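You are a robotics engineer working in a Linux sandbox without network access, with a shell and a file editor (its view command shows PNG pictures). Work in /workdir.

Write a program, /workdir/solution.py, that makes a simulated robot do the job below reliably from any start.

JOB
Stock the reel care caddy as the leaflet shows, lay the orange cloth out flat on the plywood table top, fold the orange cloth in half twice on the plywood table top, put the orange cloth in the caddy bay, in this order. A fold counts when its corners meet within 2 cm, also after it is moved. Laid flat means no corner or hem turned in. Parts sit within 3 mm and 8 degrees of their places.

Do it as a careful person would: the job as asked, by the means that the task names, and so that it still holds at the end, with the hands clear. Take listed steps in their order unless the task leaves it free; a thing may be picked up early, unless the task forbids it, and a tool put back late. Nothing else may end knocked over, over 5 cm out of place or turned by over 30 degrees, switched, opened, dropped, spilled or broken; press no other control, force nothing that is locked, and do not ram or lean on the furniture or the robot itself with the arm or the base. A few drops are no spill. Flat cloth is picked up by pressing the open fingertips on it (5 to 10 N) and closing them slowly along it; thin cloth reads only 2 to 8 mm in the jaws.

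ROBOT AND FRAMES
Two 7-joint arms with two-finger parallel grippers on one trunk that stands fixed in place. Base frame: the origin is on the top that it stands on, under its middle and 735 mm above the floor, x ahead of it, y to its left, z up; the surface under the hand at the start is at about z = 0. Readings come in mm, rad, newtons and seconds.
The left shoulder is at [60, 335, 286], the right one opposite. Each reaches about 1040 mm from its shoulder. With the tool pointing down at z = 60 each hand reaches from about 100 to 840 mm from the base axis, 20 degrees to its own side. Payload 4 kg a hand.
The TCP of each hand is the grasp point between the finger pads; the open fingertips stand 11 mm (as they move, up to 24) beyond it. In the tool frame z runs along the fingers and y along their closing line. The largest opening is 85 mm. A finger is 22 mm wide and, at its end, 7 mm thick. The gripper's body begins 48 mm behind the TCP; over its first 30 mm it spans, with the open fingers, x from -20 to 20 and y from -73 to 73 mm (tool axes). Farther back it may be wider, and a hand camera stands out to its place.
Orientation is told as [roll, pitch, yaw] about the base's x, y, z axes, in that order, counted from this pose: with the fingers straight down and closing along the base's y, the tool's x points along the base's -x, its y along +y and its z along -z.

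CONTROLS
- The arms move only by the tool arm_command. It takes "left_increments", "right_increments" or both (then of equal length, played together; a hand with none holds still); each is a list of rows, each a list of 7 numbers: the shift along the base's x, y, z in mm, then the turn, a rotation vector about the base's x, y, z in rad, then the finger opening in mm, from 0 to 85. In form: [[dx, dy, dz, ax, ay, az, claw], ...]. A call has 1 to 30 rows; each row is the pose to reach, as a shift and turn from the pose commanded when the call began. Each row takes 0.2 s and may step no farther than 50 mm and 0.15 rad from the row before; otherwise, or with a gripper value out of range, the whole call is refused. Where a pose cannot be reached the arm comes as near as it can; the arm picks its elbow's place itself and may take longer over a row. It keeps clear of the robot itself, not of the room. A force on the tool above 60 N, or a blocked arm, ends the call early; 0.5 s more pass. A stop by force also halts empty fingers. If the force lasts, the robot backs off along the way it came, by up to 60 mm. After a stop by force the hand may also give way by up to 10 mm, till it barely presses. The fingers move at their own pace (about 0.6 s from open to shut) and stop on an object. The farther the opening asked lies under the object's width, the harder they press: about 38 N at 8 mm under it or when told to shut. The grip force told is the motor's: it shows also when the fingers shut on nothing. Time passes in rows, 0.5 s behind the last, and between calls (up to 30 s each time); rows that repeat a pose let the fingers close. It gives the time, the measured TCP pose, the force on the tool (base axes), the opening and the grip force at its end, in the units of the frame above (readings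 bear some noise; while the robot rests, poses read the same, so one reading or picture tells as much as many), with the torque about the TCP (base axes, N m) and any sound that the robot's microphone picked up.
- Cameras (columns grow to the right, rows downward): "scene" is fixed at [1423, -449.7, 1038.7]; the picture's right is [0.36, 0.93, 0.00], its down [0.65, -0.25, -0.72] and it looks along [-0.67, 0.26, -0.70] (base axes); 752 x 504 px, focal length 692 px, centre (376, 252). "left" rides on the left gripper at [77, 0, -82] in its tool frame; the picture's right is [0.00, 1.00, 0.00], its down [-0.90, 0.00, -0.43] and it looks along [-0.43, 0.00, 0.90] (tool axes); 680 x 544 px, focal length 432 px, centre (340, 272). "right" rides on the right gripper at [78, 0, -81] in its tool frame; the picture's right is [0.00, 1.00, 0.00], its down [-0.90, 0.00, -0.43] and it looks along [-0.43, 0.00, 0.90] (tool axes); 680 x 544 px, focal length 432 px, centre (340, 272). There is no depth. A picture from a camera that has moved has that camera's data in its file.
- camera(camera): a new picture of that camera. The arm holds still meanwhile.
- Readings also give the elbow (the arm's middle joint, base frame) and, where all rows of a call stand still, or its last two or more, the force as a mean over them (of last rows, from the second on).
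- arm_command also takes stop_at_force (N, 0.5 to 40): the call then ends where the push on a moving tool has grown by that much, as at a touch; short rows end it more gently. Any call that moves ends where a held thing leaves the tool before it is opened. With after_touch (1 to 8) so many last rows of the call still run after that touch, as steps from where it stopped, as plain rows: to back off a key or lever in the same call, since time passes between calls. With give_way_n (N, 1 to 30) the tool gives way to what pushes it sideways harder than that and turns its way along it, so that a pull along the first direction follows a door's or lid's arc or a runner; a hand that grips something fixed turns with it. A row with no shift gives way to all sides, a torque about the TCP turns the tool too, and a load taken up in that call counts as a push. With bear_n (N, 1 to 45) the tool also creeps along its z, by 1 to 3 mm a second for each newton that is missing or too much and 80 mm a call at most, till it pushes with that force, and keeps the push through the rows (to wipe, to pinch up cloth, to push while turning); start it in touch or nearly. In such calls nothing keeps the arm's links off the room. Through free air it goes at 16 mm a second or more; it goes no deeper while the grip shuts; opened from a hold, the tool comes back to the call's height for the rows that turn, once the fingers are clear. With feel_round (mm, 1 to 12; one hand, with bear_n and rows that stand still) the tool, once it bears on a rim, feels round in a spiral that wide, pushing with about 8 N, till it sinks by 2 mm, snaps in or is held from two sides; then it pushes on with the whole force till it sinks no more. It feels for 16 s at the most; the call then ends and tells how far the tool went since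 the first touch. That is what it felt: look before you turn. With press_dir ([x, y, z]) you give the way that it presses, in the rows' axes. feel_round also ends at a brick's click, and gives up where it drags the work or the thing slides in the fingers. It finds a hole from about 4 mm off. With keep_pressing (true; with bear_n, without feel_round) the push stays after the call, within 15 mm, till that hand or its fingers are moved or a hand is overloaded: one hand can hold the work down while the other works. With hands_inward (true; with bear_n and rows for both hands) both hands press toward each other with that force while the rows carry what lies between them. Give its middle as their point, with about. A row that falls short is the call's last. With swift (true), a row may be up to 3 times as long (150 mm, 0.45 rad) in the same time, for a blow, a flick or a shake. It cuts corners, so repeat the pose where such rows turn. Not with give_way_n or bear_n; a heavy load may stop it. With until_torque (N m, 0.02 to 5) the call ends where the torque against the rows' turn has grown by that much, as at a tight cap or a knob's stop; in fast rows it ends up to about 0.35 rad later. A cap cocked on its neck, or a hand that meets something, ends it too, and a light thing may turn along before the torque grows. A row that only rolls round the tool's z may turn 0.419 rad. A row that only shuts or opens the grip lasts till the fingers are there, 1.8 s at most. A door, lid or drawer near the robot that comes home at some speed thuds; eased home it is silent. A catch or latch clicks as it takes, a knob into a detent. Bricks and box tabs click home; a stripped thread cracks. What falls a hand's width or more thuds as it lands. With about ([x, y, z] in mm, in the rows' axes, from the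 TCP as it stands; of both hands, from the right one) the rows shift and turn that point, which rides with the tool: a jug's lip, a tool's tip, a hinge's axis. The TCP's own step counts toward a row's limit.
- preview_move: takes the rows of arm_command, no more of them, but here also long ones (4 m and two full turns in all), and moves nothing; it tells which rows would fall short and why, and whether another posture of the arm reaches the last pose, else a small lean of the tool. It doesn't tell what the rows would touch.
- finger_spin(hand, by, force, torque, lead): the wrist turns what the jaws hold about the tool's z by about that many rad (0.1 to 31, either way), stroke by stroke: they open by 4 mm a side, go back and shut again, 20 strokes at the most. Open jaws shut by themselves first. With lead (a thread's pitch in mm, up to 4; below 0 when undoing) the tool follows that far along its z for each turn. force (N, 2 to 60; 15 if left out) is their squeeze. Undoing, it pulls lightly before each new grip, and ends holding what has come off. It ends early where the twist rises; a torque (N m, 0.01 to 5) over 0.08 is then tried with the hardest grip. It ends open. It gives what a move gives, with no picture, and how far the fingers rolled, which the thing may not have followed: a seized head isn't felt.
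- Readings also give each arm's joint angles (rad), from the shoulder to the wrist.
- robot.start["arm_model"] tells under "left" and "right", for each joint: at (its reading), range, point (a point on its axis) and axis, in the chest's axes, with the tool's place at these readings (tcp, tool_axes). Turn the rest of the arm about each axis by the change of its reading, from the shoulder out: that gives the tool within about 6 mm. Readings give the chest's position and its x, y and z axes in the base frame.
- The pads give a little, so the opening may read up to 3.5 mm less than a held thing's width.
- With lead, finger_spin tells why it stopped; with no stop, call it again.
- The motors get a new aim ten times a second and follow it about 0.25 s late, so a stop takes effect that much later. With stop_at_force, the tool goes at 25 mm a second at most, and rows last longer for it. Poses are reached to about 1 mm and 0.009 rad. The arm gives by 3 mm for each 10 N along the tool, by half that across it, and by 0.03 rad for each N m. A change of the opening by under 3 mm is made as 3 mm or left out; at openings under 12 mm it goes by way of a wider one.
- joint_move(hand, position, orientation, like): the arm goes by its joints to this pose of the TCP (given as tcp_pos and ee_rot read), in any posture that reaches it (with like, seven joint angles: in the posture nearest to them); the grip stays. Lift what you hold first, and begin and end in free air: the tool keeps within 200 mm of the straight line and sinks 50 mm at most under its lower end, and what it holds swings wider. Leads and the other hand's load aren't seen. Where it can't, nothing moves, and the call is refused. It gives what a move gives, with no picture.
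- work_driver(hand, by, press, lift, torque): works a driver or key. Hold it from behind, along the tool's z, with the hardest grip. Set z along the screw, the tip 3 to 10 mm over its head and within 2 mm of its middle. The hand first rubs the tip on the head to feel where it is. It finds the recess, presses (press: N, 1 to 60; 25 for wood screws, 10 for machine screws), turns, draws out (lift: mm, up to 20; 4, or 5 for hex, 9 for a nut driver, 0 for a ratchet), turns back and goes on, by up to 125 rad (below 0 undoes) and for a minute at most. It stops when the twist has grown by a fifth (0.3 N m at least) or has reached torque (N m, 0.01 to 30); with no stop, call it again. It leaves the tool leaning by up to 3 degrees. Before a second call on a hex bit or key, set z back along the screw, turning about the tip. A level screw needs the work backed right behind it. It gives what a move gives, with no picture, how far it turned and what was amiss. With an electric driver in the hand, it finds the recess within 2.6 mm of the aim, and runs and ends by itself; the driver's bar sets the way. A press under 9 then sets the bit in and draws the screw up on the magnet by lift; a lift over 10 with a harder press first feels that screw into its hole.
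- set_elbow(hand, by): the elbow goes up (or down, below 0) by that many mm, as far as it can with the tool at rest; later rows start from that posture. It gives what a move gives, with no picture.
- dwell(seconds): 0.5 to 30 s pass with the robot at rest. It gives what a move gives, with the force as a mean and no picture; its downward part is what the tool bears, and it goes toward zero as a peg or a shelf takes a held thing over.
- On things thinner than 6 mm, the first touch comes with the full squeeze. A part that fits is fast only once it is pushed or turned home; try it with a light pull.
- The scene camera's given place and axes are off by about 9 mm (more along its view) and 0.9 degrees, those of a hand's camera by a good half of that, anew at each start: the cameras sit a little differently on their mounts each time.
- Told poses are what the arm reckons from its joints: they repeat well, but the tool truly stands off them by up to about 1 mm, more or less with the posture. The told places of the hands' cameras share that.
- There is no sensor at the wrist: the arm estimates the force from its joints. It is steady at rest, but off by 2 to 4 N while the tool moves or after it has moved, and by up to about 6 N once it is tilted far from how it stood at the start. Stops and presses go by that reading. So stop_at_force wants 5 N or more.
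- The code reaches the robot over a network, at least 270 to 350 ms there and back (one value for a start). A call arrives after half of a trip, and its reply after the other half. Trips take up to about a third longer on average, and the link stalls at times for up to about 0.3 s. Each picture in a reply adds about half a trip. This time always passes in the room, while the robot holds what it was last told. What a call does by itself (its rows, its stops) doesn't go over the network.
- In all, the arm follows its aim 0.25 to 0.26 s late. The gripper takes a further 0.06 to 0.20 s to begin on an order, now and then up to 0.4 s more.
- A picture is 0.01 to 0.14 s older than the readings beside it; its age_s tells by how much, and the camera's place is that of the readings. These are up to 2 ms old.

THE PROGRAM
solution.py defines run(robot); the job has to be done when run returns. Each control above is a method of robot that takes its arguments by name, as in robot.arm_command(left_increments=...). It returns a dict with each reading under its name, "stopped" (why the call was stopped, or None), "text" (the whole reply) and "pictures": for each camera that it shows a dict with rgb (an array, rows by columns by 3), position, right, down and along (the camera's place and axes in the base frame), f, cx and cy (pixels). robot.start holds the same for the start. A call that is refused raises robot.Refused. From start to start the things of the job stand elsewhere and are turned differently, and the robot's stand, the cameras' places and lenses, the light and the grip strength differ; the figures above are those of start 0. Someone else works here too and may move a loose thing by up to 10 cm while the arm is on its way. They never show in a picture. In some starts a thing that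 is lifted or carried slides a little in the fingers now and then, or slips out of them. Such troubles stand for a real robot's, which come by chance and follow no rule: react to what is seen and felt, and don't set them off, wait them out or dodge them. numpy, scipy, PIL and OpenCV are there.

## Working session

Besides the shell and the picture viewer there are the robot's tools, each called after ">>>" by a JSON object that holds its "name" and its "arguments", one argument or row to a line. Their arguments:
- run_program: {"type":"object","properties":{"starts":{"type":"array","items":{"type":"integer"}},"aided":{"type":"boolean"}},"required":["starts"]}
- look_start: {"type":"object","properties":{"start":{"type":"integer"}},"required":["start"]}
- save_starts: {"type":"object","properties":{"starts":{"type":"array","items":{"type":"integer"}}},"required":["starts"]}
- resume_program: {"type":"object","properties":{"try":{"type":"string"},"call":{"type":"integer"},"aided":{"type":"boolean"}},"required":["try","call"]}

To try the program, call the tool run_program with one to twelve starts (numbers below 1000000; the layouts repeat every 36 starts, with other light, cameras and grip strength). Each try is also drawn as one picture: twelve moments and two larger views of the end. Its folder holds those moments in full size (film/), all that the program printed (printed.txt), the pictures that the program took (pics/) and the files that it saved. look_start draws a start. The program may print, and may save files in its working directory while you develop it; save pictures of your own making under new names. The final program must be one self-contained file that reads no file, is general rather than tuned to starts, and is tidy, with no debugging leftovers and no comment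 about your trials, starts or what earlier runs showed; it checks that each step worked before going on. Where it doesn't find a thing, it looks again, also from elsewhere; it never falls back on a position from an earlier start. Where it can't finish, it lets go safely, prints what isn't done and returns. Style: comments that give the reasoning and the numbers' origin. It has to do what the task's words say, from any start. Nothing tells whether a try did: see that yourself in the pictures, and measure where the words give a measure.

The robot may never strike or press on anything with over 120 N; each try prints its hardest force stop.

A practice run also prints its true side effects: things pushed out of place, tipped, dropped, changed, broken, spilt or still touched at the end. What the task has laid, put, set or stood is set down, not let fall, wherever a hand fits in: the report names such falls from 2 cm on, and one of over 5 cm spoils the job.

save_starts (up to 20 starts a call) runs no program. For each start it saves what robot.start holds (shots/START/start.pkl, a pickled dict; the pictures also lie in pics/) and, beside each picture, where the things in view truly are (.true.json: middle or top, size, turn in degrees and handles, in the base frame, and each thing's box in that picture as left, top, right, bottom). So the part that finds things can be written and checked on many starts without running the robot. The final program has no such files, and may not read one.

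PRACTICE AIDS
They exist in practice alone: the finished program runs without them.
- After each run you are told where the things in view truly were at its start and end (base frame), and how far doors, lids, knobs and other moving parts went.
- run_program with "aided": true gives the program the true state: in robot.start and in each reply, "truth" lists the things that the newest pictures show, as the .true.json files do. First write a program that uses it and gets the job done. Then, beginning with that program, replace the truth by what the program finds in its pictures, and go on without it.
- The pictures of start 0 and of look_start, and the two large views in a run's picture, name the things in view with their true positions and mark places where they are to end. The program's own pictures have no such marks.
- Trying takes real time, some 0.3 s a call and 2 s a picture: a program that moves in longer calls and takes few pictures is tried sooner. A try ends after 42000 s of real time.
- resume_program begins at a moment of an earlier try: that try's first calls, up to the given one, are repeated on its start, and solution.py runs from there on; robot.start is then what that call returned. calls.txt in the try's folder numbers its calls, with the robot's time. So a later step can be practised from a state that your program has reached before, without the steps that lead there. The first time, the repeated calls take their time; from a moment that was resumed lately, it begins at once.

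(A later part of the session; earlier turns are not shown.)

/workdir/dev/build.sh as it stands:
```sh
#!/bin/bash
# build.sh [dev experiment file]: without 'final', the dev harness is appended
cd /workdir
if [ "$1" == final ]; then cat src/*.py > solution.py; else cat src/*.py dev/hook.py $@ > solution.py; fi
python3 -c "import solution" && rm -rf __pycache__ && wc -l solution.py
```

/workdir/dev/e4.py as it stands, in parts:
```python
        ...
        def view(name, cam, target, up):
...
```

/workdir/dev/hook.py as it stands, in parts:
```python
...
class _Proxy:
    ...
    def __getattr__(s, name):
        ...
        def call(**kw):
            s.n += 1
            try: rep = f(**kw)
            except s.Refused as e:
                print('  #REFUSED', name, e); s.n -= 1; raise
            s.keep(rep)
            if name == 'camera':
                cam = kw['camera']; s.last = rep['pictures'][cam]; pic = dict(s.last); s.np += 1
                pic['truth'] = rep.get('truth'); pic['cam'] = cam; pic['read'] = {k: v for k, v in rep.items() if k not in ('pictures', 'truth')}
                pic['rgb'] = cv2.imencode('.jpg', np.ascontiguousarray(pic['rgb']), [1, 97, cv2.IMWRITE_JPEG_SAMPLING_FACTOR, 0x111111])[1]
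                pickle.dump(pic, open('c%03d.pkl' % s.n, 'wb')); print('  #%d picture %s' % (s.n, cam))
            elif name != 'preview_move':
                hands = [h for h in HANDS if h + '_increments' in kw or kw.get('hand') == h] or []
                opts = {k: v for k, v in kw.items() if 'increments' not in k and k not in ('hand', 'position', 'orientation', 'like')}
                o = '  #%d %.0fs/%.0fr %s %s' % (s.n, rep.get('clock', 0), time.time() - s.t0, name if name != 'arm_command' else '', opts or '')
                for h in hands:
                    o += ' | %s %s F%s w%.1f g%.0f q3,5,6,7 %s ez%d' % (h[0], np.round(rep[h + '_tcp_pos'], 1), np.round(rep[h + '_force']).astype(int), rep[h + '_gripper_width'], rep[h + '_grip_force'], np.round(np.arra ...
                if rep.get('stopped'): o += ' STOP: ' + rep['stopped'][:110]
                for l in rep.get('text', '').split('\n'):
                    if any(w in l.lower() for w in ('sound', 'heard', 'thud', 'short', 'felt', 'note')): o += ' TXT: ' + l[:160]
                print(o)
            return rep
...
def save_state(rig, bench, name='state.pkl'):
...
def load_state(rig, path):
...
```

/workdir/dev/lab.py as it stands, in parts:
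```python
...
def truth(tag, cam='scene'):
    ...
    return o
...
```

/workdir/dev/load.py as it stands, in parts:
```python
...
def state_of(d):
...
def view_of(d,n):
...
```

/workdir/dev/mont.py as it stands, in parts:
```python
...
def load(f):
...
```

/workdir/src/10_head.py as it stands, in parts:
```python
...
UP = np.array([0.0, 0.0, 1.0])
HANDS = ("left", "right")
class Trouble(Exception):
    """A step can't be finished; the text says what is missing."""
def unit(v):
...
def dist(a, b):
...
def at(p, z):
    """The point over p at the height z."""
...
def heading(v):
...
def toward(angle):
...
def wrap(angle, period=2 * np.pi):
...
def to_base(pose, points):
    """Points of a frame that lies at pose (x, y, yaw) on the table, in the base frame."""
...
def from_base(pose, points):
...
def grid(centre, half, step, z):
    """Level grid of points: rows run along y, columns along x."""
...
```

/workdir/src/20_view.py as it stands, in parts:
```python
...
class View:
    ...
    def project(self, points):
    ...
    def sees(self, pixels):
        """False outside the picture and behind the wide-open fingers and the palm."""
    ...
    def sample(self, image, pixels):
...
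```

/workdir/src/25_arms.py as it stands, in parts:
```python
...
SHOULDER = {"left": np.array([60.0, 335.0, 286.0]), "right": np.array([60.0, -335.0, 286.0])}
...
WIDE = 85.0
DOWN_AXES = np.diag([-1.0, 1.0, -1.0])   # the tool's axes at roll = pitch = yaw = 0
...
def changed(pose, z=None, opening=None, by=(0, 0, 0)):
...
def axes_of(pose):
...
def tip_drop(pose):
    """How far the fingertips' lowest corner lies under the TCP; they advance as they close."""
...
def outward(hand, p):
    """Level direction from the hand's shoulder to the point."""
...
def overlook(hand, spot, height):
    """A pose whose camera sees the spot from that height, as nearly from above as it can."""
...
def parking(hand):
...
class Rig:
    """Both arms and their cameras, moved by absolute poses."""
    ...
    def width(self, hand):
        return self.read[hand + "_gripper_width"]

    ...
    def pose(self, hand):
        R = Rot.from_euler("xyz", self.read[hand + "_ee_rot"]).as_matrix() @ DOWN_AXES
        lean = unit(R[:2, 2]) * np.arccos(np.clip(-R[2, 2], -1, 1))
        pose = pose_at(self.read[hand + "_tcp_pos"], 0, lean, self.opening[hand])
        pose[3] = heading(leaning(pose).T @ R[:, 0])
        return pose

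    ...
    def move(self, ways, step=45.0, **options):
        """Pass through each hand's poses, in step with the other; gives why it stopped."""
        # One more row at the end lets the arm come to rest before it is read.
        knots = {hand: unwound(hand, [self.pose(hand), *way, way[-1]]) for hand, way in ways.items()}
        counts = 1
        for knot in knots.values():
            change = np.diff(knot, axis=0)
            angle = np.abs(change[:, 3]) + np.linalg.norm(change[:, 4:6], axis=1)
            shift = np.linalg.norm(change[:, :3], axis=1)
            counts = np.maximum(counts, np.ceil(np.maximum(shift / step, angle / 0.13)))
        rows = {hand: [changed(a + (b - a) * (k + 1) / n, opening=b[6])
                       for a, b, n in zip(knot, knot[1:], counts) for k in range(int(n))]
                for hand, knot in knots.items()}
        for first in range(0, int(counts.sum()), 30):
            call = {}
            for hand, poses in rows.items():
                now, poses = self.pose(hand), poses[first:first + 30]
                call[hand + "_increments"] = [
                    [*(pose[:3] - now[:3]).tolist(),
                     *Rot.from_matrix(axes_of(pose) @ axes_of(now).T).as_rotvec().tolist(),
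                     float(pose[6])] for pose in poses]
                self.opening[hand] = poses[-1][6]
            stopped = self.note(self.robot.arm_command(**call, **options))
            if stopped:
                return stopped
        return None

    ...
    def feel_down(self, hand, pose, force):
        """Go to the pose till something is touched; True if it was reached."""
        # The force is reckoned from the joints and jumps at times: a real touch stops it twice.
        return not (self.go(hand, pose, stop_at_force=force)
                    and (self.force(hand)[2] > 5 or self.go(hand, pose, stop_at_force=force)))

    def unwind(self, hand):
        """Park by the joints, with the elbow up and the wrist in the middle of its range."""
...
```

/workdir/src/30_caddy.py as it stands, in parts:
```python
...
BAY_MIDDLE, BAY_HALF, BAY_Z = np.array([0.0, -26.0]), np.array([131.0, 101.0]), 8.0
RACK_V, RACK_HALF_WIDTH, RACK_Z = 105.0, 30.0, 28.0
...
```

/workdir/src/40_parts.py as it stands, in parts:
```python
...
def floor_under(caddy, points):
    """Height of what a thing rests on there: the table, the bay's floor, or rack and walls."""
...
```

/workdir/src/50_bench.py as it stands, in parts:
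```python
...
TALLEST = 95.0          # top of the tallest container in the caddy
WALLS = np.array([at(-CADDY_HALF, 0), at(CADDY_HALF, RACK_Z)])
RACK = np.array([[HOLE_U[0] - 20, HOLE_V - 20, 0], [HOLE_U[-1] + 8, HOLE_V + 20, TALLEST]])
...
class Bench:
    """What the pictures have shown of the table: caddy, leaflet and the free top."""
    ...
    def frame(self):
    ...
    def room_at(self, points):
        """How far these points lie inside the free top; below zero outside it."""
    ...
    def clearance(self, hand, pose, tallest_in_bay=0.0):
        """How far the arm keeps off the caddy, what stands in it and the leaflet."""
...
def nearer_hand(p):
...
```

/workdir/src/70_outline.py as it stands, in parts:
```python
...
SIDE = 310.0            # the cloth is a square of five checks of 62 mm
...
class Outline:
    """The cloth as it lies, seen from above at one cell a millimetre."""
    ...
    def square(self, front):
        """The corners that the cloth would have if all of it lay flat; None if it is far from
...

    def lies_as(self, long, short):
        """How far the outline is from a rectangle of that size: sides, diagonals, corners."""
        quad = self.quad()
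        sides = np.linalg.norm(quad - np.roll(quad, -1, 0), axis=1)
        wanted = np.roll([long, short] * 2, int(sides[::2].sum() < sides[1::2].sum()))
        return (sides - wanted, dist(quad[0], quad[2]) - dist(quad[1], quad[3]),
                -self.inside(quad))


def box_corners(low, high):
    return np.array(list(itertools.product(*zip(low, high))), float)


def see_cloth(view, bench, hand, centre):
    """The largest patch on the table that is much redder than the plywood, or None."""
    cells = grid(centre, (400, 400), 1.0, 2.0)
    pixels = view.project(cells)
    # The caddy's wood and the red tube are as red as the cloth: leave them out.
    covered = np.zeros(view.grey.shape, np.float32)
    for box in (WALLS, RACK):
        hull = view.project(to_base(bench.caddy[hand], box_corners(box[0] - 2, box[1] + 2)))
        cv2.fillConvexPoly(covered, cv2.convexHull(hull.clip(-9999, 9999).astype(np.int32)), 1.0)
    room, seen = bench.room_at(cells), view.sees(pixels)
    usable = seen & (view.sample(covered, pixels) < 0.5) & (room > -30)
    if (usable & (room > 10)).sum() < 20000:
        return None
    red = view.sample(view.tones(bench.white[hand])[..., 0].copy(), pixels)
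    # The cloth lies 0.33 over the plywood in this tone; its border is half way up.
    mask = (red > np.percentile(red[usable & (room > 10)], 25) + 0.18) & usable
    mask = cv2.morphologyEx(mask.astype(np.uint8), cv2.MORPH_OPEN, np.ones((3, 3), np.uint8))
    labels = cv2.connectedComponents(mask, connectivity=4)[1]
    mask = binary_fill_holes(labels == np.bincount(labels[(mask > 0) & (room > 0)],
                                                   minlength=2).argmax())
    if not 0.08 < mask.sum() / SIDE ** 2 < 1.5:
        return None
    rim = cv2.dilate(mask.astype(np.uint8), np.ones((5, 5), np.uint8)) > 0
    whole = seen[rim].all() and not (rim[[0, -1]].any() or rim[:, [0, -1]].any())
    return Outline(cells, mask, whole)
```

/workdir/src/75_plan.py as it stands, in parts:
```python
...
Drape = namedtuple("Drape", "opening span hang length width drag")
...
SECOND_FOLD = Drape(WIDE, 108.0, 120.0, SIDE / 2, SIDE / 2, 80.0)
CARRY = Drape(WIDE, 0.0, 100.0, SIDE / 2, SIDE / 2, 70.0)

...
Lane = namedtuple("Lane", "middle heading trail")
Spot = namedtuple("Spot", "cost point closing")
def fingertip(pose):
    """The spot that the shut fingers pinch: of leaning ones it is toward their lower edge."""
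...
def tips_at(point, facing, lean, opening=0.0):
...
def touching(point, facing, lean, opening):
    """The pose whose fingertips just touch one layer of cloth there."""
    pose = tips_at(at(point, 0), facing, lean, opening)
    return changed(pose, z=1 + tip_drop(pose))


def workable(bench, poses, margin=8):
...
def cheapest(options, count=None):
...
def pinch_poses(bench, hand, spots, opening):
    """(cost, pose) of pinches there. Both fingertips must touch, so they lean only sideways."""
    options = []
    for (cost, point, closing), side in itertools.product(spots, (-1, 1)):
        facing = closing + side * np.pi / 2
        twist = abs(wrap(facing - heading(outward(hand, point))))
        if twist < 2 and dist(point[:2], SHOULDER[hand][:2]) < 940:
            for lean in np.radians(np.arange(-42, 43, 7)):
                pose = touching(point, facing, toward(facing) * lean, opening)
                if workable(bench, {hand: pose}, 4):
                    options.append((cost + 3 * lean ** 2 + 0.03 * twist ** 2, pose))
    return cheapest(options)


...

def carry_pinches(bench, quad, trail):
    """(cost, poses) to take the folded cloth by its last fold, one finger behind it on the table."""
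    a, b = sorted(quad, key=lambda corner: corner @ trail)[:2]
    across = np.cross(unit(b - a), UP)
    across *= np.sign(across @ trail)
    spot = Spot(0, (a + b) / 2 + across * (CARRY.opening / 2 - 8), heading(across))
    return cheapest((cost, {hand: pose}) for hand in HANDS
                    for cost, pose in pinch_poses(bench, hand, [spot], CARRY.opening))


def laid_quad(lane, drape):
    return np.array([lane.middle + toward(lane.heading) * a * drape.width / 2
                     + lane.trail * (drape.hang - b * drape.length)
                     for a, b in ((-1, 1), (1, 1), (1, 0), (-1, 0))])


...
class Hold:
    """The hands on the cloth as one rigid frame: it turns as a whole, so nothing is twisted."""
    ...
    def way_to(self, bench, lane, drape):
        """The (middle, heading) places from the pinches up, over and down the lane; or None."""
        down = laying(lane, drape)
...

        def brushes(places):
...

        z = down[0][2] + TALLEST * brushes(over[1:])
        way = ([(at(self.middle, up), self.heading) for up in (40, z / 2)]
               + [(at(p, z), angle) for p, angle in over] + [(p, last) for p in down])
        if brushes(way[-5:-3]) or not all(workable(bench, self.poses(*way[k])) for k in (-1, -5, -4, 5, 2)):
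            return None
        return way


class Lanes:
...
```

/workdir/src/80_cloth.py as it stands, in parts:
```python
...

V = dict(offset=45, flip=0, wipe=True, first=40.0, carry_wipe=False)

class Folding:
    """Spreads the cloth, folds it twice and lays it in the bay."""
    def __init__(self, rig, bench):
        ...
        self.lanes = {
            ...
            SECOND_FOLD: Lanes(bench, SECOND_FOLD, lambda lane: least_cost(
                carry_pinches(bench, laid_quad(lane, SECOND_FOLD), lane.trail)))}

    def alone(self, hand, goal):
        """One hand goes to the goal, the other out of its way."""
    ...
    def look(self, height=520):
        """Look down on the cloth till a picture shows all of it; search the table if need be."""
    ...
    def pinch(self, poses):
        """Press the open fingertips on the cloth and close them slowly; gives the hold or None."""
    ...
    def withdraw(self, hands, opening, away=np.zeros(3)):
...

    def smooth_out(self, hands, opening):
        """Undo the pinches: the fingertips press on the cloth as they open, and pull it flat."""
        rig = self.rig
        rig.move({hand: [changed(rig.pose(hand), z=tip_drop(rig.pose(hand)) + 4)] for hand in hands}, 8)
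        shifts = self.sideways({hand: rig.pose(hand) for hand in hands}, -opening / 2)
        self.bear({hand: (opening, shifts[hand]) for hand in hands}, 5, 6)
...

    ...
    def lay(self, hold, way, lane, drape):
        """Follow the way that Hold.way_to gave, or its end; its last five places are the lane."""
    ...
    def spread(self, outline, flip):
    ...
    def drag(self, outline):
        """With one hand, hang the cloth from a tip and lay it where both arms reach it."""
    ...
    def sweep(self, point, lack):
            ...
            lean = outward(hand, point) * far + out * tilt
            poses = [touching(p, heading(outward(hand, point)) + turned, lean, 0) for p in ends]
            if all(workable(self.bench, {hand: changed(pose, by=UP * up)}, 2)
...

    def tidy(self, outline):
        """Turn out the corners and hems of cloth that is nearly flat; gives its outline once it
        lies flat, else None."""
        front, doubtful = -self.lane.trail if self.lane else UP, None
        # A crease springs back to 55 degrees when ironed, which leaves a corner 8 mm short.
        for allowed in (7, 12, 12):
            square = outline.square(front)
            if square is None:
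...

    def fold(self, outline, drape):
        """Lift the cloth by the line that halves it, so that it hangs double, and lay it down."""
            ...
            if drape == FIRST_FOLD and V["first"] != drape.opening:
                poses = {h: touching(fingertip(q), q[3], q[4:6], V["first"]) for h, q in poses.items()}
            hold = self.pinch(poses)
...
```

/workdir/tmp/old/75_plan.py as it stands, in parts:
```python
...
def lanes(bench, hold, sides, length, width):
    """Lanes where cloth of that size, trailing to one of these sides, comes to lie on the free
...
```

```bash
cd /workdir && python3 - <<'E'
import re
p='src/70_outline.py'; s=open(p).read()
a=s.index('    def lies_as(self'); b=s.index('def box_corners')
s=s[:a]+'''    def excess(self, long, short):
        """By how much the outline is longer, wider and more askew than a rectangle of that size."""
        quad = self.quad()
        sides = np.linalg.norm(quad - np.roll(quad, -1, 0), axis=1)
        sides = np.roll(sides, int(sides[::2].sum() < sides[1::2].sum()))
        return np.append(sides - [long, short] * 2, (dist(quad[0], quad[2]) - dist(quad[1], quad[3])) / 2)


'''+s[b:]
a=s.index('def see_cloth')
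s=s[:a]+'''def see_cloth(view, bench, hand, centre):
    """The largest patch on the table that is much redder than the plywood, or None."""
    cells = grid(centre, (400, 400), 1.0, 2.0)
    pixels = view.project(cells)

    def behind(box):
        covered = np.zeros(view.grey.shape, np.float32)
        hull = view.project(to_base(bench.caddy[hand], box_corners(box[0] - 2, box[1] + 2)))
        cv2.fillConvexPoly(covered, cv2.convexHull(hull.clip(-9999, 9999).astype(np.int32)), 1.0)
        return view.sample(covered, pixels) > 0.5

    room, seen, caddy = bench.room_at(cells), view.sees(pixels), behind(WALLS)
    table = seen & (room > 10) & ~caddy
    if table.sum() < 20000:
        return None
    tones = view.sample(view.tones(bench.white[hand]), pixels)
    red, yellow, _ = np.moveaxis(tones - np.percentile(tones[table], 25, axis=0), -1, 0)
    # The cloth is 0.33 redder than the plywood; its border is half way up. The caddy's wood is
    # as red, but only 0.15 yellower where the cloth is 0.45.
    mask = ((red > 0.18) & seen & ~behind(RACK)
            & np.where(caddy, cv2.GaussianBlur(yellow, (0, 0), 1.5) > 0.32, room > -30))
    mask = cv2.morphologyEx(mask.astype(np.uint8), cv2.MORPH_OPEN, np.ones((3, 3), np.uint8))
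    labels = cv2.connectedComponents(mask, connectivity=4)[1]
    mask = binary_fill_holes(labels == np.bincount(labels[(mask > 0) & ((room > 0) | caddy)],
                                                   minlength=2).argmax())
    if not 0.08 < mask.sum() / SIDE ** 2 < 1.5:
        return None
    rim = cv2.dilate(mask.astype(np.uint8), np.ones((5, 5), np.uint8)) > 0
    whole = seen[rim].all() and not (rim[[0, -1]].any() or rim[:, [0, -1]].any())
    return Outline(cells, mask, whole)


'''
open(p,'w').write(s)

p='src/75_plan.py'; s=open(p).read()
s=s.replace("CARRY = Drape(WIDE, 0.0, 100.0, SIDE / 2, SIDE / 2, 70.0)","CARRY = Drape(WIDE, 0.0, 100.0, SIDE / 2, SIDE / 2, 40.0)")
s=s.replace('''    pose = tips_at(at(point, 0), facing, lean, opening)
    return changed(pose, z=1 + tip_drop(pose))''','''    pose = tips_at(point, facing, lean, opening)
    return changed(pose, z=point[2] + 1 + tip_drop(pose))''')
s=s.replace('''        if twist < 2 and dist(point[:2], SHOULDER[hand][:2]) < 940:
            for lean in np.radians(np.arange(-42, 43, 7)):
                pose = touching(point, facing, toward(facing) * lean, opening)
                if workable(bench, {hand: pose}, 4):
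''','''        floors = floor_under(bench.frame(), point + np.outer([-1, 0, 1], toward(closing)) * (opening / 2 + 14))
        if twist < 2 and dist(point[:2], SHOULDER[hand][:2]) < 940 and floors.max() == floors.min() < RACK_Z:
            for lean in np.radians(np.arange(-42, 43, 7)):
                pose = touching(at(point, floors[0]), facing, toward(facing) * lean, opening)
                # Bench.clearance takes the bay as filled to the brim.
                if workable(bench, {hand: changed(pose, by=UP * RACK_Z * (floors[0] > 0))}, 4):
''')
a=s.index('def carry_pinches'); b=s.index('def laid_quad')
s=s[:a]+s[b:]
s=s.replace('''        if brushes(way[-5:-3]) or not all(workable(bench, self.poses(*way[k])) for k in (-1, -5, -4, 5, 2)):
            return None
        return way

''','''        if brushes(way[-5:-3]) or not all(workable(bench, self.poses(*way[k]), 4) for k in (-1, -5, -4, 5, 2)):
            return None
        return way


def bay_lanes(bench):
    """Along the rack, so that the hem comes down 20 mm inside one end wall and is dragged off it."""
    caddy = bench.frame()
    for side, turned in itertools.product((-1, 1), (-np.pi / 2, np.pi / 2)):
        u = side * (BAY_HALF[0] - 20 - (CARRY.hang + CARRY.drag + 20))
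        yield Lane(to_base(caddy, (u, BAY_MIDDLE[1] - 3, BAY_Z)), caddy[2] + turned, side * toward(caddy[2]))


def carry_plans(bench, quad, trail, lanes):
    """(cost, poses, lane, way) to take the folded cloth by its last fold, with one finger behind
    it on the table, and lay it in one of the lanes."""
    a, b = sorted(quad, key=lambda corner: corner @ trail)[:2]
    across = np.cross(unit(at(b - a, 0)), UP)
    across *= np.sign(across @ trail)
    spot, plans = Spot(0, (a + b) / 2 + across * (CARRY.opening / 2 - 8), heading(across)), []
    for hand in HANDS:
        for (cost, pose), lane in itertools.product(pinch_poses(bench, hand, [spot], CARRY.opening)[:2], lanes):
            hold = Hold({hand: pose})
            way = hold.way_to(bench, lane, CARRY)
            turns_over = (across @ toward(hold.heading + np.pi / 2)) * (lane.trail @ toward(lane.heading + np.pi / 2)) < 0
            if way:
                plans.append((cost + 0.1 * abs(wrap(lane.heading - hold.heading)) + V["carry_flip"] * turns_over, {hand: pose}, lane, way))
    return cheapest(plans)

''')
s=s.replace("z = down[0][2] + TALLEST * brushes(over[1:])","z = down[0][2] + 15 + TALLEST * brushes(over[1:])")
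open(p,'w').write(s)

p='src/80_cloth.py'; s=open(p).read()
s=s.replace('''                carry_pinches(bench, laid_quad(lane, SECOND_FOLD), lane.trail)))}''','''                carry_plans(bench, laid_quad(lane, SECOND_FOLD), lane.trail, list(bay_lanes(bench)))))}''')
s=s.replace('carry_wipe=False)','carry_wipe=False, carry_flip=1.0)')
s=s.replace("poses = [touching(p, heading(outward(hand, point)) + turned, lean, 0) for p in ends]","poses = [touching(at(p, 0), heading(outward(hand, point)) + turned, lean, 0) for p in ends]")
s=s.replace('poses = {h: touching(fingertip(q), q[3]','poses = {h: touching(at(fingertip(q), 0), q[3]')
s=s.replace('''    def smooth_out(self, hands, opening):
        """Undo the pinches: the fingertips press on the cloth as they open, and pull it flat."""
        rig = self.rig
        rig.move({hand: [changed(rig.pose(hand), z=tip_drop(rig.pose(hand)) + 4)] for hand in hands}, 8)
''','''    def smooth_out(self, hands, opening):
        """Undo the pinches: the fingertips press on the cloth as they open, and pull it flat."""
        rig = self.rig
        rig.move({hand: [changed(rig.pose(hand), by=-8 * UP)] for hand in hands}, 8)
''')
s=s.rstrip()+'''

    def stow(self, outline, lanes):
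        for _, poses, lane, way in carry_plans(self.bench, outline.quad(), self.lane.trail, lanes)[:1]:
            print("NOTE stow", round(_, 2), [q.round(2).tolist() for q in poses.values()], lane)
            hold = self.pinch(poses)
            if hold:
                self.lay(hold, way, lane, CARRY)
                if V["carry_wipe"]:
                    self.smooth_out(poses, 70)
                else:
                    self.withdraw(poses, 60)
                return True
        return False

    def flatten(self):
        """Spread the cloth till it lies flat; gives its outline then."""
        for _ in range(12):
            outline = self.look()
            nearly = outline.square(self.front()) is not None
            flat = self.tidy(outline)
            if flat:
                return flat
            # What brushing doesn't turn out is tucked under, and must be brought to the top.
            self.spread(self.look() if nearly else outline, 1.0 if nearly else V["flip"])
        raise Trouble("the cloth doesn't lie flat")

    def front(self):
        return -self.lane.trail if self.lane else UP
'''
s=s.replace('''        front, doubtful = -self.lane.trail if self.lane else UP, None
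''','''        doubtful = None
''').replace("square = outline.square(front)","square = outline.square(self.front())")
open(p,'w').write(s)
E
cat dev/t21.py; sed -n 80,140p dev/lab.py
```

```text
exec(open('/workdir/dev/load.py').read())
class R: pass
for s in map(int, sys.argv[1:]):
    m, b = state_of(f'runs/009_start{s}'); t = time.time(); F = Folding(None, b); print('start', s, 'setup %.1f' % (time.time() - t), [len(l.all) for l in F.lanes.values()])
    loc = lambda p: from_base(b.frame(), p)[..., :2].round().astype(int).tolist()
    L = F.lanes[SPREAD]; t = time.time()
    rank = sorted((c + L.then(k), c, k) for k, (c, l) in enumerate(L.all[:60])); print(' then %.1f' % (time.time() - t))
    for tot, c, k in rank[:12:4]:
        lane = L.all[k][1]; print(' spread %.1f %.1f' % (tot, c), loc(lane.middle), 'trail', round(np.degrees(heading(lane.trail) - b.frame()[2])))
        quad = laid_quad(lane, SPREAD)
        for drape in (FIRST_FOLD, SECOND_FOLD):
            t = time.time(); plans = []
            for cost, poses in fold_pinches(b, quad, drape, 3):
                extra, l2, way = F.lanes[drape].best(Hold(poses)); plans += [(cost + extra, cost, poses, l2, way)] * bool(l2)
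            if not plans: print('    none', len(fold_pinches(b, quad, drape, 3))); break
            tot, cost, poses, l2, way = cheapest(plans)[0]
            print('    fold %.1f %.1f' % (tot, cost), [loc(fingertip(q)) for q in poses.values()], 'leans', [round(np.linalg.norm(q[4:6]), 2) for q in poses.values()], '->', loc(l2.middle), 'trail', round(np.degrees(heading(l2.trail) - b.frame()[2])), 'z', round(way[3][0][2]), 'endlean', [round(np.linalg.norm(q[4:6]), 2) for q in Hold(poses).poses(*way[-1]).values()], 'startlean', [round(np.linalg.norm(q[4:6]), 2) for q in Hold(poses).poses(*way[-5]).values()], '%.1fs' % (time.time() - t))
            quad = laid_quad(l2, drape)
    if back: way.append(end + 3 * UP)
    h0 = hold.heading; m0 = hold.middle
    F.carry(hold, [(m0 + (way[0] - m0) * t, h0 + turn_by * t) for t in np.linspace(0, 1, 6)[1:]]); rig.wait(0.5); truth('hang'); print('w', [rig.width(h) for h in poses])
    F.carry(hold, [(p, hold.heading) for p in way], step=18); truth('laid', 'right')
    return F
def lab_slide(rig, bench, poses, by, turn_by=0.0, force=4):
    lab_touch(rig, bench, poses); ways = {}
    for h in poses:
        here = rig.pose(h); ways[h] = [here] * 4 + [changed(here, by=by) + [0, 0, 0, turn_by, 0, 0, 0]]
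    rig.move(ways, 10, bear_n=force, press_dir=[0, 0, -1])
    rig.move({h: [reaching(h, changed(rig.pose(h), by=z * UP)) for z in (20, 70)] for h in poses}, 25)
def tip_pose(point, facing, lean, opening):
    pose = pose_at(point, facing, lean, opening); return changed(pose, by=-24 * axes_of(pose)[:, 2])
def lab_take_faces(rig, bench, hand, point, d, facing, lean=1.1, opening=50):
    """fingertips close on point (on the table's level), coming level along d"""
    way = [tip_pose(point - d * b + UP * z, facing, d * lean, opening) for b, z in ((75, 90), (70, 0), (20, -2), (4, -2))]
    print('NOTE can take', [can_take(hand, p) for p in way])
    travel(rig, bench, hand, way[0]); rig.go(hand, *way[1:], step=20); PROXY.camera(camera=hand)
    rig.go(hand, *[tip_pose(point + UP * 3, facing, d * lean, o) for o in (30, 15, 0, 0, 0)]); print('PINCH faces', rig.width(hand), rig.force(hand))
def lab_flip(rig, hand, S, T, facing, lean0, lean1, low=12):
    d = unit(T - S); D = dist(S, T); way = []
    for k in np.linspace(0, 1, 13)[1:]:
        s = D / 2 * (1 - np.cos(np.pi * k)); z = 0.47 * (min(s, D - s) + D / 2 * np.sin(np.pi * k))
        way.append(tip_pose(S + d * s + UP * (z + low * k), facing, lean0 + (lean1 - lean0) * min(k * 1.25, 1), 0))
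    print('NOTE can take', [can_take(hand, p) for p in way])
    rig.go(hand, *way[:6], step=18); truth('mid'); rig.go(hand, *way[6:10], step=18); truth('late'); rig.go(hand, *way[10:], step=12); truth('down'); print('w', rig.width(hand))
    here = changed(way[-1], opening=26); rig.go(hand, here, here, here, changed(here, by=d * 25 + UP * 18), changed(here, by=d * 40 + UP * 90), step=15)
def lab_roll(rig, hand, S, T, f0, f1, lean, low=10):
    d = unit(T - S); D = dist(S, T); way = []
    for k in np.linspace(0, 1, 13)[1:]:
        s = D / 2 * (1 - np.cos(np.pi * k)); z = 0.47 * (min(s, D - s) + D / 2 * np.sin(np.pi * k))
        way.append(tip_pose(S + d * s + UP * (z + low * k), f0 + (f1 - f0) * np.interp(k, [0, 0.25, 0.6, 1], [0, 0.3, 0.5, 1]), lean, 0))
    rig.go(hand, *way[:6], step=18); truth('mid'); rig.go(hand, *way[6:10], step=18); truth('late'); rig.go(hand, *way[10:], step=12); truth('down'); print('w', rig.width(hand))
    out = -unit(at(lean, 0)); here = changed(way[-1], opening=14, by=4 * UP); rig.go(hand, here, here, here, changed(here, by=out * 45), changed(here, by=out * 60 + UP * 100), step=12)
def lab_slide(rig, bench, poses, by, turn_by=0.0, force=6):
    lab_touch(rig, bench, poses); ways = {}
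    for h in poses:
        here = rig.pose(h); ways[h] = [here] * 7 + [changed(here, by=by) + [0, 0, 0, turn_by, 0, 0, 0]] * 2
    rig.move(ways, 10, bear_n=force, press_dir=[0, 0, -1]); print('NOTE slide', ways[h][-1], rig.pose(h))
    rig.move({h: [reaching(h, changed(rig.pose(h), by=z * UP)) for z in (20, 70)] for h in poses}, 25)
def lab_edge_pinch(rig, bench, hand, edge, inward, opening, gap=6, force=8):
    pose = lab_pose(hand, edge + inward * (opening / 2 - gap), heading(inward), opening, np.zeros(3)); lab_touch(rig, bench, {hand: pose}); here = rig.pose(hand)
    rig.go(hand, *[here] * 6, *(changed(here, opening=opening * (1 - k), by=inward * opening / 2 * k + UP * (tip_drop(changed(here, opening=opening * (1 - k))) - tip_drop(here))) for k in list(np.linspace(0, 1, 11)[1:]) + [1, 1, 1]), bear_n=force, press_dir=[0, 0, -1])
    w = rig.width(hand); rig.go(hand, changed(rig.pose(hand), by=10 * UP)); print('PINCH edge', w, rig.width(hand)); PROXY.camera(camera=hand)
    return changed(pose, by=inward * opening / 2, opening=0) + [0, 0, tip_drop(changed(pose, opening=0)) - tip_drop(pose), 0, 0, 0, 0]
def variant(options):
    """next of the queued variants"""
    f = '/workdir/tmp/variant.txt'; k = int(open(f).read()); open(f, 'w').write(str(k + 1)); print('NOTE variant', options[k % len(options)]); return options[k % len(options)]
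def gaps(o, tag=''):
    print('NOTE gaps', tag, {f'{i}{j}': int(dist(o[i], o[j])) for i in range(4) for j in range(i + 1, 4)})
def lab_pinch2(rig, bench, poses, force=8, n=10):
    lab_touch(rig, bench, poses); ways = {}
    for h, p in poses.items():
        here = rig.pose(h); ways[h] = [here] * 7
        for k in list(np.linspace(1, 0, n + 1)[1:]) + [0, 0]:
            q = changed(here, opening=p[6] * k); ways[h].append(changed(q, by=UP * (tip_drop(q) - tip_drop(here))))
    rig.move(ways, bear_n=force, press_dir=[0, 0, -1])
    w = [rig.width(h) for h in poses]; f = [rig.force(h)[2] for h in poses]; rig.move({h: [changed(rig.pose(h), by=10 * UP)] for h in poses}); print('PINCH', w, [rig.width(h) for h in poses], f)
def touch_pose(hand, point, z=0.0, opening=0.0):
    """shut fingertips on the point, leaning outward as far as the reach asks"""
    way = outward(hand, point)
```

```bash
cd /workdir && cat > dev/mock.py <<'E'
exec(open('/workdir/dev/load.py').read())
class Mock:
    class Refused(Exception): pass
    def __init__(s):
        s.st = {}; s.clock = 0; s.n = 0; s.p = {h: parking(h)[:3].copy() for h in HANDS}; s.R = {h: axes_of(parking(h)) for h in HANDS}; s.w = dict.fromkeys(HANDS, 85.0); s.start = s.rep(); s.worst = []
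    def rep(s):
        r = dict(stopped=None, clock=s.clock)
        for h in HANDS:
            r[h + '_tcp_pos'] = s.p[h].copy(); r[h + '_ee_rot'] = Rot.from_matrix(s.R[h] @ DOWN_AXES).as_euler('xyz'); r[h + '_gripper_width'] = max(s.w[h], 3); r[h + '_force'] = np.array([0, -3 * (1 if h == 'left' else -1), 0.]); r[h + '_grip_force'] = 30
        return r
    def arm_command(s, **k):
        s.n += 1; n = 0
        for h in HANDS:
            rows = k.get(h + '_increments')
            if rows:
                rows = np.array(rows); n = len(rows); assert n <= 30
                prev = np.zeros(7)
                for r in rows:
                    assert dist(r[:3], prev[:3]) <= 50, (r, prev); assert (Rot.from_rotvec(r[3:6]) * Rot.from_rotvec(prev[3:6]).inv()).magnitude() <= 0.15, (r, prev); assert 0 <= r[6] <= 85; prev = r
                if 'stop_at_force' in k and len(k) > 2: rows = rows[:max(1, n // 3)]
                s.p[h] = s.p[h] + rows[-1][:3]; s.R[h] = Rot.from_rotvec(rows[-1][3:6]).as_matrix() @ s.R[h]; s.w[h] = rows[-1][6]
        s.clock += 0.2 * n + 0.9; return s.rep()
    def dwell(s, seconds): s.clock += seconds + 0.4; return s.rep()
def polygon(q):
    cells = grid(np.mean(q, 0), (400, 400), 1.0, 2.0); m = np.zeros(cells.shape[:2], np.uint8); cv2.fillPoly(m, [np.round(np.array(q)[:, :2] - cells[0, 0, :2]).astype(np.int32)], 1); return Outline(cells, m > 0, True)
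E
cat > dev/t23.py <<'E'
exec(open('/workdir/dev/mock.py').read())
for s in map(int, sys.argv[1:]):
    d = f'runs/010_start{s}'; m, b = state_of(d); robot = Mock(); rig = Rig(robot); t = time.time(); F = Folding(rig, b); print('== start', s)
    for f in sorted(glob.glob(d + '/c*.pkl')):
        v, p, _ = view_of(d, int(f[-7:-4])); tr = [x for x in p['truth'] or [] if x['name'] == 'orange cloth']
        if p['cam'] != 'scene' and tr:
            ol = see_cloth(v, b, p['cam'], np.array(tr[0]['own_corners']).mean(0))
            if ol is not None and ol.whole: break
    def lap(tag):
        global t; print('   >>', tag, 'clock %.0f calls %d cpu %.1f' % (robot.clock, robot.n, time.time() - t)); t = time.time()
    lap('setup'); F.spread(ol, -1); lap('spread')
    q = laid_quad(F.lane, SPREAD); cut = np.array([q[0] + unit(q[3] - q[0]) * 30, q[0] + unit(q[1] - q[0]) * 30, *q[1:]]); shapes = [polygon(cut)] * 5 + [polygon(q)] * 9
    def fake(spot, height):
        hand = nearer_hand(spot)
        for height in range(height, 601, 40):
            pose = overlook(hand, spot, height)
            if pose is not None and b.clearance(hand, pose) > 15 and F.alone(hand, pose): print('   look h', height); return shapes.pop(0)
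        print('   NO LOOK')
    F.look_at = fake; flat = F.tidy(F.look()); lap('tidy %s' % bool(flat)); print(flat.excess(SIDE, SIDE))
    F.fold(flat, FIRST_FOLD); lap('fold1'); F.fold(polygon(laid_quad(F.lane, FIRST_FOLD)), SECOND_FOLD); lap('fold2')
    q = polygon(laid_quad(F.lane, SECOND_FOLD)); lane = F.lane; print(F.stow(q, list(bay_lanes(b)))); lap('stow'); print(from_base(b.frame(), laid_quad(F.lane, CARRY)).round())
    F.lane = lane; print(F.stow(q, [l for _, l in F.lanes[SECOND_FOLD].all[:12]])); lap('proxy')
    F.drag(polygon(to_base(b.frame(), [(-76, -100, 0), (76, -100, 0), (76, 50, 0), (-76, 50, 0)]))); lap('from bay')
E
python3 dev/t23.py 0 24 1 31 2>&1 | cut -c1-260
```

```text
== start 0
   >> setup clock 0 calls 0 cpu 0.5
NOTE spread -1.16 [(array([858., 169.]), 8), (array([859.,  22.]), 30)] Lane(middle=array([610., -10.,   0.]), heading=np.float64(-1.5707963267948966), trail=array([ 1.,  0., -0.])) over -0.7
NOTE stretch 186 3.0
   >> spread clock 40 calls 12 cpu 0.6
   look h 520
   look h 260
NOTE corner [595. 145.] lack 21 overview 21
   look h 220
NOTE corner [ 595. -165.] lack 0 overview 0
   look h 220
NOTE corner [ 905. -165.] lack 0 overview 0
   look h 220
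NOTE corner [905. 145.] lack 0 overview 0
NOTE sweep [595. 145.] [-15.  15.]
   look h 520
   look h 260
NOTE corner [595. 145.] lack 0 overview 0
   >> tidy True clock 66 calls 19 cpu 0.4
[-0. -0. -0. -0.  0.]
NOTE fold 2.63 [[750.0, 121.04, 24.93, -1.57, -0.0, -0.24, 40.0], [750.0, -139.47, 24.1, -1.57, 0.0, 0.12, 40.0]] Lane(middle=array([ 390., -190.,    0.]), heading=np.float64(0.0), trail=array([-0., -1., -0.]))
   >> fold1 clock 98 calls 28 cpu 1.1
NOTE fold 2.1 [[390.0, -191.8, 15.88, -1.57, -0.0, -0.49, 85.0], [390.0, -301.47, 13.26, -1.57, 0.0, 0.12, 85.0]] Lane(middle=array([ 330., -310.,    0.]), heading=np.float64(0.0), trail=array([0., 1., 0.]))
   >> fold2 clock 131 calls 37 cpu 0.2
NOTE stow 0.2 [[330.0, -311.0, 12.0, -0.0, 0.0, 0.0, 85.0]] Lane(middle=array([396.07, -31.46,   8.  ]), heading=np.float64(-1.570674750018195), trail=array([1., 0., 0.]))
True
   >> stow clock 159 calls 46 cpu 0.1
[[-104.   48.    8.]
 [-104. -106.    8.]
 [  51. -106.    8.]
 [  51.   48.    8.]]
NOTE stow 0.04 [[330.0, -311.0, 12.0, -0.0, 0.0, 0.0, 85.0]] Lane(middle=array([ 330., -310.,    0.]), heading=np.float64(0.0), trail=array([0., 1., 0.]))
True
   >> proxy clock 185 calls 54 cpu 0.1
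NOTE drag left [493.2  -90.05  30.92   4.71   0.     0.    40.  ] Lane(middle=array([610., -10.,   0.]), heading=np.float64(-1.5707963267948966), trail=array([ 1.,  0., -0.]))
Traceback (most recent call last):
  File "/workdir/dev/t23.py", line 23, in <module>
    F.drag(polygon(to_base(b.frame(), [(-76, -100, 0), (76, -100, 0), (76, 50, 0), (-76, 50, 0)]))); lap('from bay')
    ~~~~~~^^^^^^^^^^^^^^^^^^^^^^^^^^^^^^^^^^^^^^^^^^^^^^^^^^^^^^^^^^^^^^^^^^^^^^^^^^^^^^^^^^^^^^^^^
  File "/workdir/src/80_cloth.py", line 195, in drag
    hold = self.pinch({hand: pose})
  File "/workdir/src/80_cloth.py", line 73, in pinch
    if not travel_both(rig, self.bench, {hand: hover.get(hand, parking(hand)) for hand in HANDS}):
           ~~~~~~~~~~~^^^^^^^^^^^^^^^^^^^^^^^^^^^^^^^^^^^^^^^^^^^^^^^^^^^^^^^^^^^^^^^^^^^^^^^^^^^
  File "/workdir/src/50_bench.py", line 168, in travel_both
    rig.move({hand: way[1:] for hand, way in stage.items() if np.ptp(way, axis=0).any()})
    ~~~~~~~~^^^^^^^^^^^^^^^^^^^^^^^^^^^^^^^^^^^^^^^^^^^^^^^^^^^^^^^^^^^^^^^^^^^^^^^^^^^^^
  File "/workdir/src/25_arms.py", line 130, in move
    for first in range(0, int(counts.sum()), 30):
                              ^^^^^^^^^^
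AttributeError: 'int' object has no attribute 'sum'
```

```bash
cd /workdir && python3 - <<'E'
p='src/50_bench.py'; s=open(p).read()
s=s.replace('''        rig.move({hand: way[1:] for hand, way in stage.items() if np.ptp(way, axis=0).any()})
''','''        moving = {hand: way[1:] for hand, way in stage.items() if np.ptp(way, axis=0).max() > 0.01}
        if moving:
            rig.move(moving)
''')
open(p,'w').write(s)
E
python3 dev/t23.py 0 24 1 31 2>&1 | cut -c1-230 | grep -v "look h\|NOTE corner"; python3 - <<'E'
import pickle,glob
p=pickle.load(open('/workdir/runs/010_start24/c038.pkl','rb'))
print([t for t in p['truth'] if t['name']=='orange cloth'])
E
```

```text
== start 0
   >> setup clock 0 calls 0 cpu 0.5
NOTE spread -1.16 [(array([858., 169.]), 8), (array([859.,  22.]), 30)] Lane(middle=array([610., -10.,   0.]), heading=np.float64(-1.5707963267948966), trail=array([ 1.,  0., -0.])) over -0.7
NOTE stretch 186 3.0
   >> spread clock 40 calls 12 cpu 0.6
NOTE sweep [595. 145.] [-15.  15.]
   >> tidy True clock 66 calls 19 cpu 0.3
[-0. -0. -0. -0.  0.]
NOTE fold 2.63 [[750.0, 121.04, 24.93, -1.57, -0.0, -0.24, 40.0], [750.0, -139.47, 24.1, -1.57, 0.0, 0.12, 40.0]] Lane(middle=array([ 390., -190.,    0.]), heading=np.float64(0.0), trail=array([-0., -1., -0.]))
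   >> fold1 clock 98 calls 28 cpu 1.0
NOTE fold 2.1 [[390.0, -191.8, 15.88, -1.57, -0.0, -0.49, 85.0], [390.0, -301.47, 13.26, -1.57, 0.0, 0.12, 85.0]] Lane(middle=array([ 330., -310.,    0.]), heading=np.float64(0.0), trail=array([0., 1., 0.]))
   >> fold2 clock 131 calls 37 cpu 0.1
NOTE stow 0.2 [[330.0, -311.0, 12.0, -0.0, 0.0, 0.0, 85.0]] Lane(middle=array([396.07, -31.46,   8.  ]), heading=np.float64(-1.570674750018195), trail=array([1., 0., 0.]))
True
   >> stow clock 159 calls 46 cpu 0.1
[[-104.   48.    8.]
 [-104. -106.    8.]
 [  51. -106.    8.]
 [  51.   48.    8.]]
NOTE stow 0.04 [[330.0, -311.0, 12.0, -0.0, 0.0, 0.0, 85.0]] Lane(middle=array([ 330., -310.,    0.]), heading=np.float64(0.0), trail=array([0., 1., 0.]))
True
   >> proxy clock 185 calls 54 cpu 0.1
NOTE drag left [493.2  -90.05  30.92   4.71   0.     0.    40.  ] Lane(middle=array([610., -10.,   0.]), heading=np.float64(-1.5707963267948966), trail=array([ 1.,  0., -0.]))
   >> from bay clock 219 calls 63 cpu 0.3
== start 24
   >> setup clock 0 calls 0 cpu 0.4
NOTE spread -1.09 [(array([830., 156.]), -21), (array([807.,  19.]), 46)] Lane(middle=array([590., -30.,   0.]), heading=np.float64(-1.5707963267948966), trail=array([ 1.,  0., -0.])) over -0.4
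NOTE stretch 185 3.0
   >> spread clock 40 calls 12 cpu 0.2
NOTE sweep [575. 125.] [-15.  15.]
   >> tidy True clock 75 calls 23 cpu 0.4
[-0. -0. -0. -0.  0.]
NOTE fold 2.35 [[730.0, 103.0, 22.92, -1.57, 0.0, 0.0, 40.0], [730.0, -163.0, 22.92, 1.57, 0.0, 0.0, 40.0]] Lane(middle=array([ 590., -150.,    0.]), heading=np.float64(-1.8325957145940461), trail=array([ 0.97, -0.26,  0.  ]))
   >> fold1 clock 101 calls 31 cpu 2.4
NOTE fold 1.68 [[592.08, -150.63, 15.88, -0.26, 0.47, -0.13, 85.0], [697.33, -178.7, 13.26, -0.26, -0.12, 0.03, 85.0]] Lane(middle=array([ 430., -230.,    0.]), heading=np.float64(0.0), trail=array([-0., -1., -0.]))
   >> fold2 clock 134 calls 40 cpu 0.1
NOTE stow 0.16 [[430.0, -229.0, 12.0, -0.0, 0.0, 0.0, 85.0]] Lane(middle=array([345.7 , -32.17,   8.  ]), heading=np.float64(1.5711722908611079), trail=array([1., 0., 0.]))
True
   >> stow clock 162 calls 48 cpu 0.1
[[-104. -106.    8.]
 [-104.   48.    8.]
 [  51.   48.    8.]
 [  51. -106.    8.]]
NOTE stow 0.0 [[430.0, -229.0, 12.0, -0.0, 0.0, 0.0, 85.0]] Lane(middle=array([ 430., -230.,    0.]), heading=np.float64(0.0), trail=array([-0., -1., -0.]))
True
   >> proxy clock 188 calls 56 cpu 0.1
NOTE drag left [442.82 -90.75  30.92   4.71   0.     0.    40.  ] Lane(middle=array([590., -30.,   0.]), heading=np.float64(-1.5707963267948966), trail=array([ 1.,  0., -0.]))
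   >> from bay clock 220 calls 65 cpu 0.3
== start 1
   >> setup clock 0 calls 0 cpu 0.4
NOTE spread -1.5 [(array([ 689., -304.]), -45), (array([ 664., -465.]), -50)] Lane(middle=array([ 630., -270.,    0.]), heading=np.float64(-0.7853981633974483), trail=array([-0.71, -0.71,  0.  ])) over -0.1
NOTE stretch 223 2.7
   >> spread clock 44 calls 13 cpu 0.3
NOTE sweep [ 531. -150.] [-0. 21.]
   >> tidy True clock 78 calls 24 cpu 0.3
[-0.29 -0.29 -0.29 -0.29 -0.  ]
NOTE fold 2.81 [[439.55, -277.54, 24.1, -0.79, 0.09, -0.09, 40.0], [624.95, -462.94, 22.92, -0.79, 0.0, 0.0, 40.0]] Lane(middle=array([ 490., -330.,    0.]), heading=np.float64(-1.8325957145940461), trail=array([ 0.97, -0.26,  0. 
   >> fold1 clock 106 calls 32 cpu 1.8
NOTE fold 2.02 [[492.08, -330.63, 15.88, -0.26, 0.47, -0.13, 85.0], [597.33, -358.7, 13.26, -0.26, -0.12, 0.03, 85.0]] Lane(middle=array([ 550., -250.,    0.]), heading=np.float64(-0.5235987755982988), trail=array([-0.5 , -0.87,  
   >> fold2 clock 138 calls 41 cpu 0.1
NOTE stow 0.15 [[550.4, -249.62, 12.0, -0.53, 0.0, 0.0, 85.0]] Lane(middle=array([258.36, -88.71,   8.  ]), heading=np.float64(0.7856739420866825), trail=array([ 0.71, -0.71,  0.  ]))
True
   >> stow clock 164 calls 49 cpu 0.1
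[[-104. -106.    8.]
 [-104.   48.    8.]
 [  51.   49.    8.]
 [  51. -106.    8.]]
NOTE stow 0.02 [[550.4, -249.62, 12.0, -0.53, 0.0, 0.0, 85.0]] Lane(middle=array([ 550., -250.,    0.]), heading=np.float64(-0.5235987755982988), trail=array([-0.5 , -0.87,  0.  ]))
True
   >> proxy clock 190 calls 57 cpu 0.1
NOTE drag right [305.44 -40.28  30.92   0.79   0.     0.    40.  ] Lane(middle=array([ 630., -270.,    0.]), heading=np.float64(-0.7853981633974483), trail=array([-0.71, -0.71,  0.  ]))
   >> from bay clock 224 calls 66 cpu 0.3
== start 31
   >> setup clock 0 calls 0 cpu 0.4
NOTE spread -1.24 [(array([ 636., -381.]), -41), (array([ 639., -534.]), -17)] Lane(middle=array([ 670., -310.,    0.]), heading=np.float64(-0.7853981633974483), trail=array([-0.71, -0.71,  0.  ])) over 0.1
NOTE stretch 195 2.6
   >> spread clock 43 calls 13 cpu 0.6
NOTE sweep [ 571. -190.] [-0. 21.]
   >> tidy True clock 78 calls 24 cpu 0.4
[-0.29 -0.29 -0.29 -0.29 -0.  ]
NOTE fold 3.39 [[478.44, -316.43, 24.93, -0.79, 0.17, -0.17, 40.0], [664.95, -502.94, 22.92, -0.79, 0.0, 0.0, 40.0]] Lane(middle=array([ 490., -330.,    0.]), heading=np.float64(-1.8325957145940461), trail=array([ 0.97, -0.26,  0.
   >> fold1 clock 106 calls 32 cpu 1.7
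NOTE fold 2.82 [[492.08, -330.63, 15.88, -0.26, 0.47, -0.13, 85.0], [597.33, -358.7, 13.26, -0.26, -0.12, 0.03, 85.0]] Lane(middle=array([ 590., -270.,    0.]), heading=np.float64(-0.7853981633974483), trail=array([-0.71, -0.71,  
   >> fold2 clock 138 calls 41 cpu 0.3
NOTE stow 0.56 [[589.75, -268.65, 15.21, -0.79, 0.26, -0.26, 85.0]] Lane(middle=array([ 290.66, -264.18,    8.  ]), heading=np.float64(-2.356044375482995), trail=array([-0.71,  0.71, -0.  ]))
True
   >> stow clock 170 calls 51 cpu 0.1
[[ 104.   49.    8.]
 [ 104. -106.    8.]
 [ -51. -106.    8.]
 [ -51.   49.    8.]]
NOTE stow 0.02 [[590.55, -269.45, 12.0, -0.79, 0.0, 0.0, 85.0]] Lane(middle=array([ 590., -270.,    0.]), heading=np.float64(-0.7853981633974483), trail=array([-0.71, -0.71,  0.  ]))
True
   >> proxy clock 197 calls 59 cpu 0.2
NOTE drag right [ 268.44 -146.47   30.92    0.79    0.      0.     40.  ] Lane(middle=array([ 670., -310.,    0.]), heading=np.float64(-0.7853981633974483), trail=array([-0.71, -0.71,  0.  ]))
   >> from bay clock 231 calls 68 cpu 0.3
[{'name': 'orange cloth', 'centre': [624.0, -51.0, 9.0], 'corners': [[762.0, 85.0, 1.0], [563.0, 97.0, 10.0], [527.0, -169.0, 14.0], [693.0, -203.0, 3.0]], 'top_z': 44.0, 'own_corners': [[552.0, -176.0, 27.0], [693.0, -203.0, 3.0], [762.0, 85.0, 1.0], [576.0, 91.0, 1.0]], 'lies_open': 0.51}]
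```

```bash
cd /workdir && cat > dev/x4.py <<'E'
import json
def ev(kind, **k):
    print('EV', json.dumps(dict(kind=kind, n=PROXY.n, t=round(RIG.read['clock']), **k), default=lambda x: np.round(x, 2).tolist()))
def cloth_now():
    t = PROXY.truth.get('orange cloth') or {}
    return dict(own=t.get('own_corners'), open=t.get('lies_open'), top=t.get('top_z'))
def quick_start(robot, run='009'):
    start = int(os.getcwd().split('start')[-1]); rig = Rig(robot); bench = load_state(rig, f'/workdir/runs/{run}_start{start}/state.pkl'); save_state(rig, bench)
    rig.move({hand: [changed(rig.pose(hand), z=450)] for hand in HANDS})
    for hand in HANDS: rig.unwind(hand)
    return start, rig, bench
class TimeUp(Exception): pass
LIMIT = 600
_look = Folding.look
def look(self, *a, **k):
    ol = _look(self, *a, **k); ev('look', area=ol.area / SIDE ** 2, quad=ol.quad()[:, :2], **cloth_now()); return ol
Folding.look = look
_spread = Folding.spread
def spread(self, outline, flip):
    if RIG.read['clock'] > LIMIT - 120: raise TimeUp()
    ev('spread', flip=flip, offset=V['offset']); _spread(self, outline, flip); V['flip'] = RNG.choice([-1, 1]); V['offset'] = RNG.choice([30, 50])
Folding.spread = spread
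def dev_run(robot):
    global RIG, RNG
    start, rig, bench = quick_start(robot); RIG = rig; RNG = np.random.default_rng(start + 100); k = [0, 1, 2, 3, 4, 5, 6, 7, 15, 24, 31, 33].index(start)
    F = Folding(rig, bench); V['flip'] = RNG.choice([-1, 1]); V['offset'] = RNG.choice([30, 50])
    try:
        for cycle in range(4):
            V.update(first=(40.0, 85.0)[(k + cycle) % 2], carry_wipe=bool((k // 2 + cycle) % 2), carry_flip=(1, -1)[(k // 4) % 2]); ev('cycle', **V)
            ol = F.flatten(); ev('flat')
            if not F.fold(ol, FIRST_FOLD): continue
            ol = F.look(360); ev('fold1', excess=ol.excess(SIDE, SIDE / 2), **cloth_now())
            if np.abs(ol.excess(SIDE, SIDE / 2)).max() > 40 or not F.fold(ol, SECOND_FOLD): continue
            ol = F.look(280); ev('fold2', excess=ol.excess(SIDE / 2, SIDE / 2), **cloth_now())
            if np.abs(ol.excess(SIDE / 2, SIDE / 2)).max() > 40 or not F.stow(ol, [l for _, l in F.lanes[SECOND_FOLD].all[:30]]): continue
            ol = F.look(280); ev('stow', excess=ol.excess(SIDE / 2, SIDE / 2), **cloth_now())
    except TimeUp: pass
E
dev/build.sh dev/x4.py
```

```text
2044 solution.py
```

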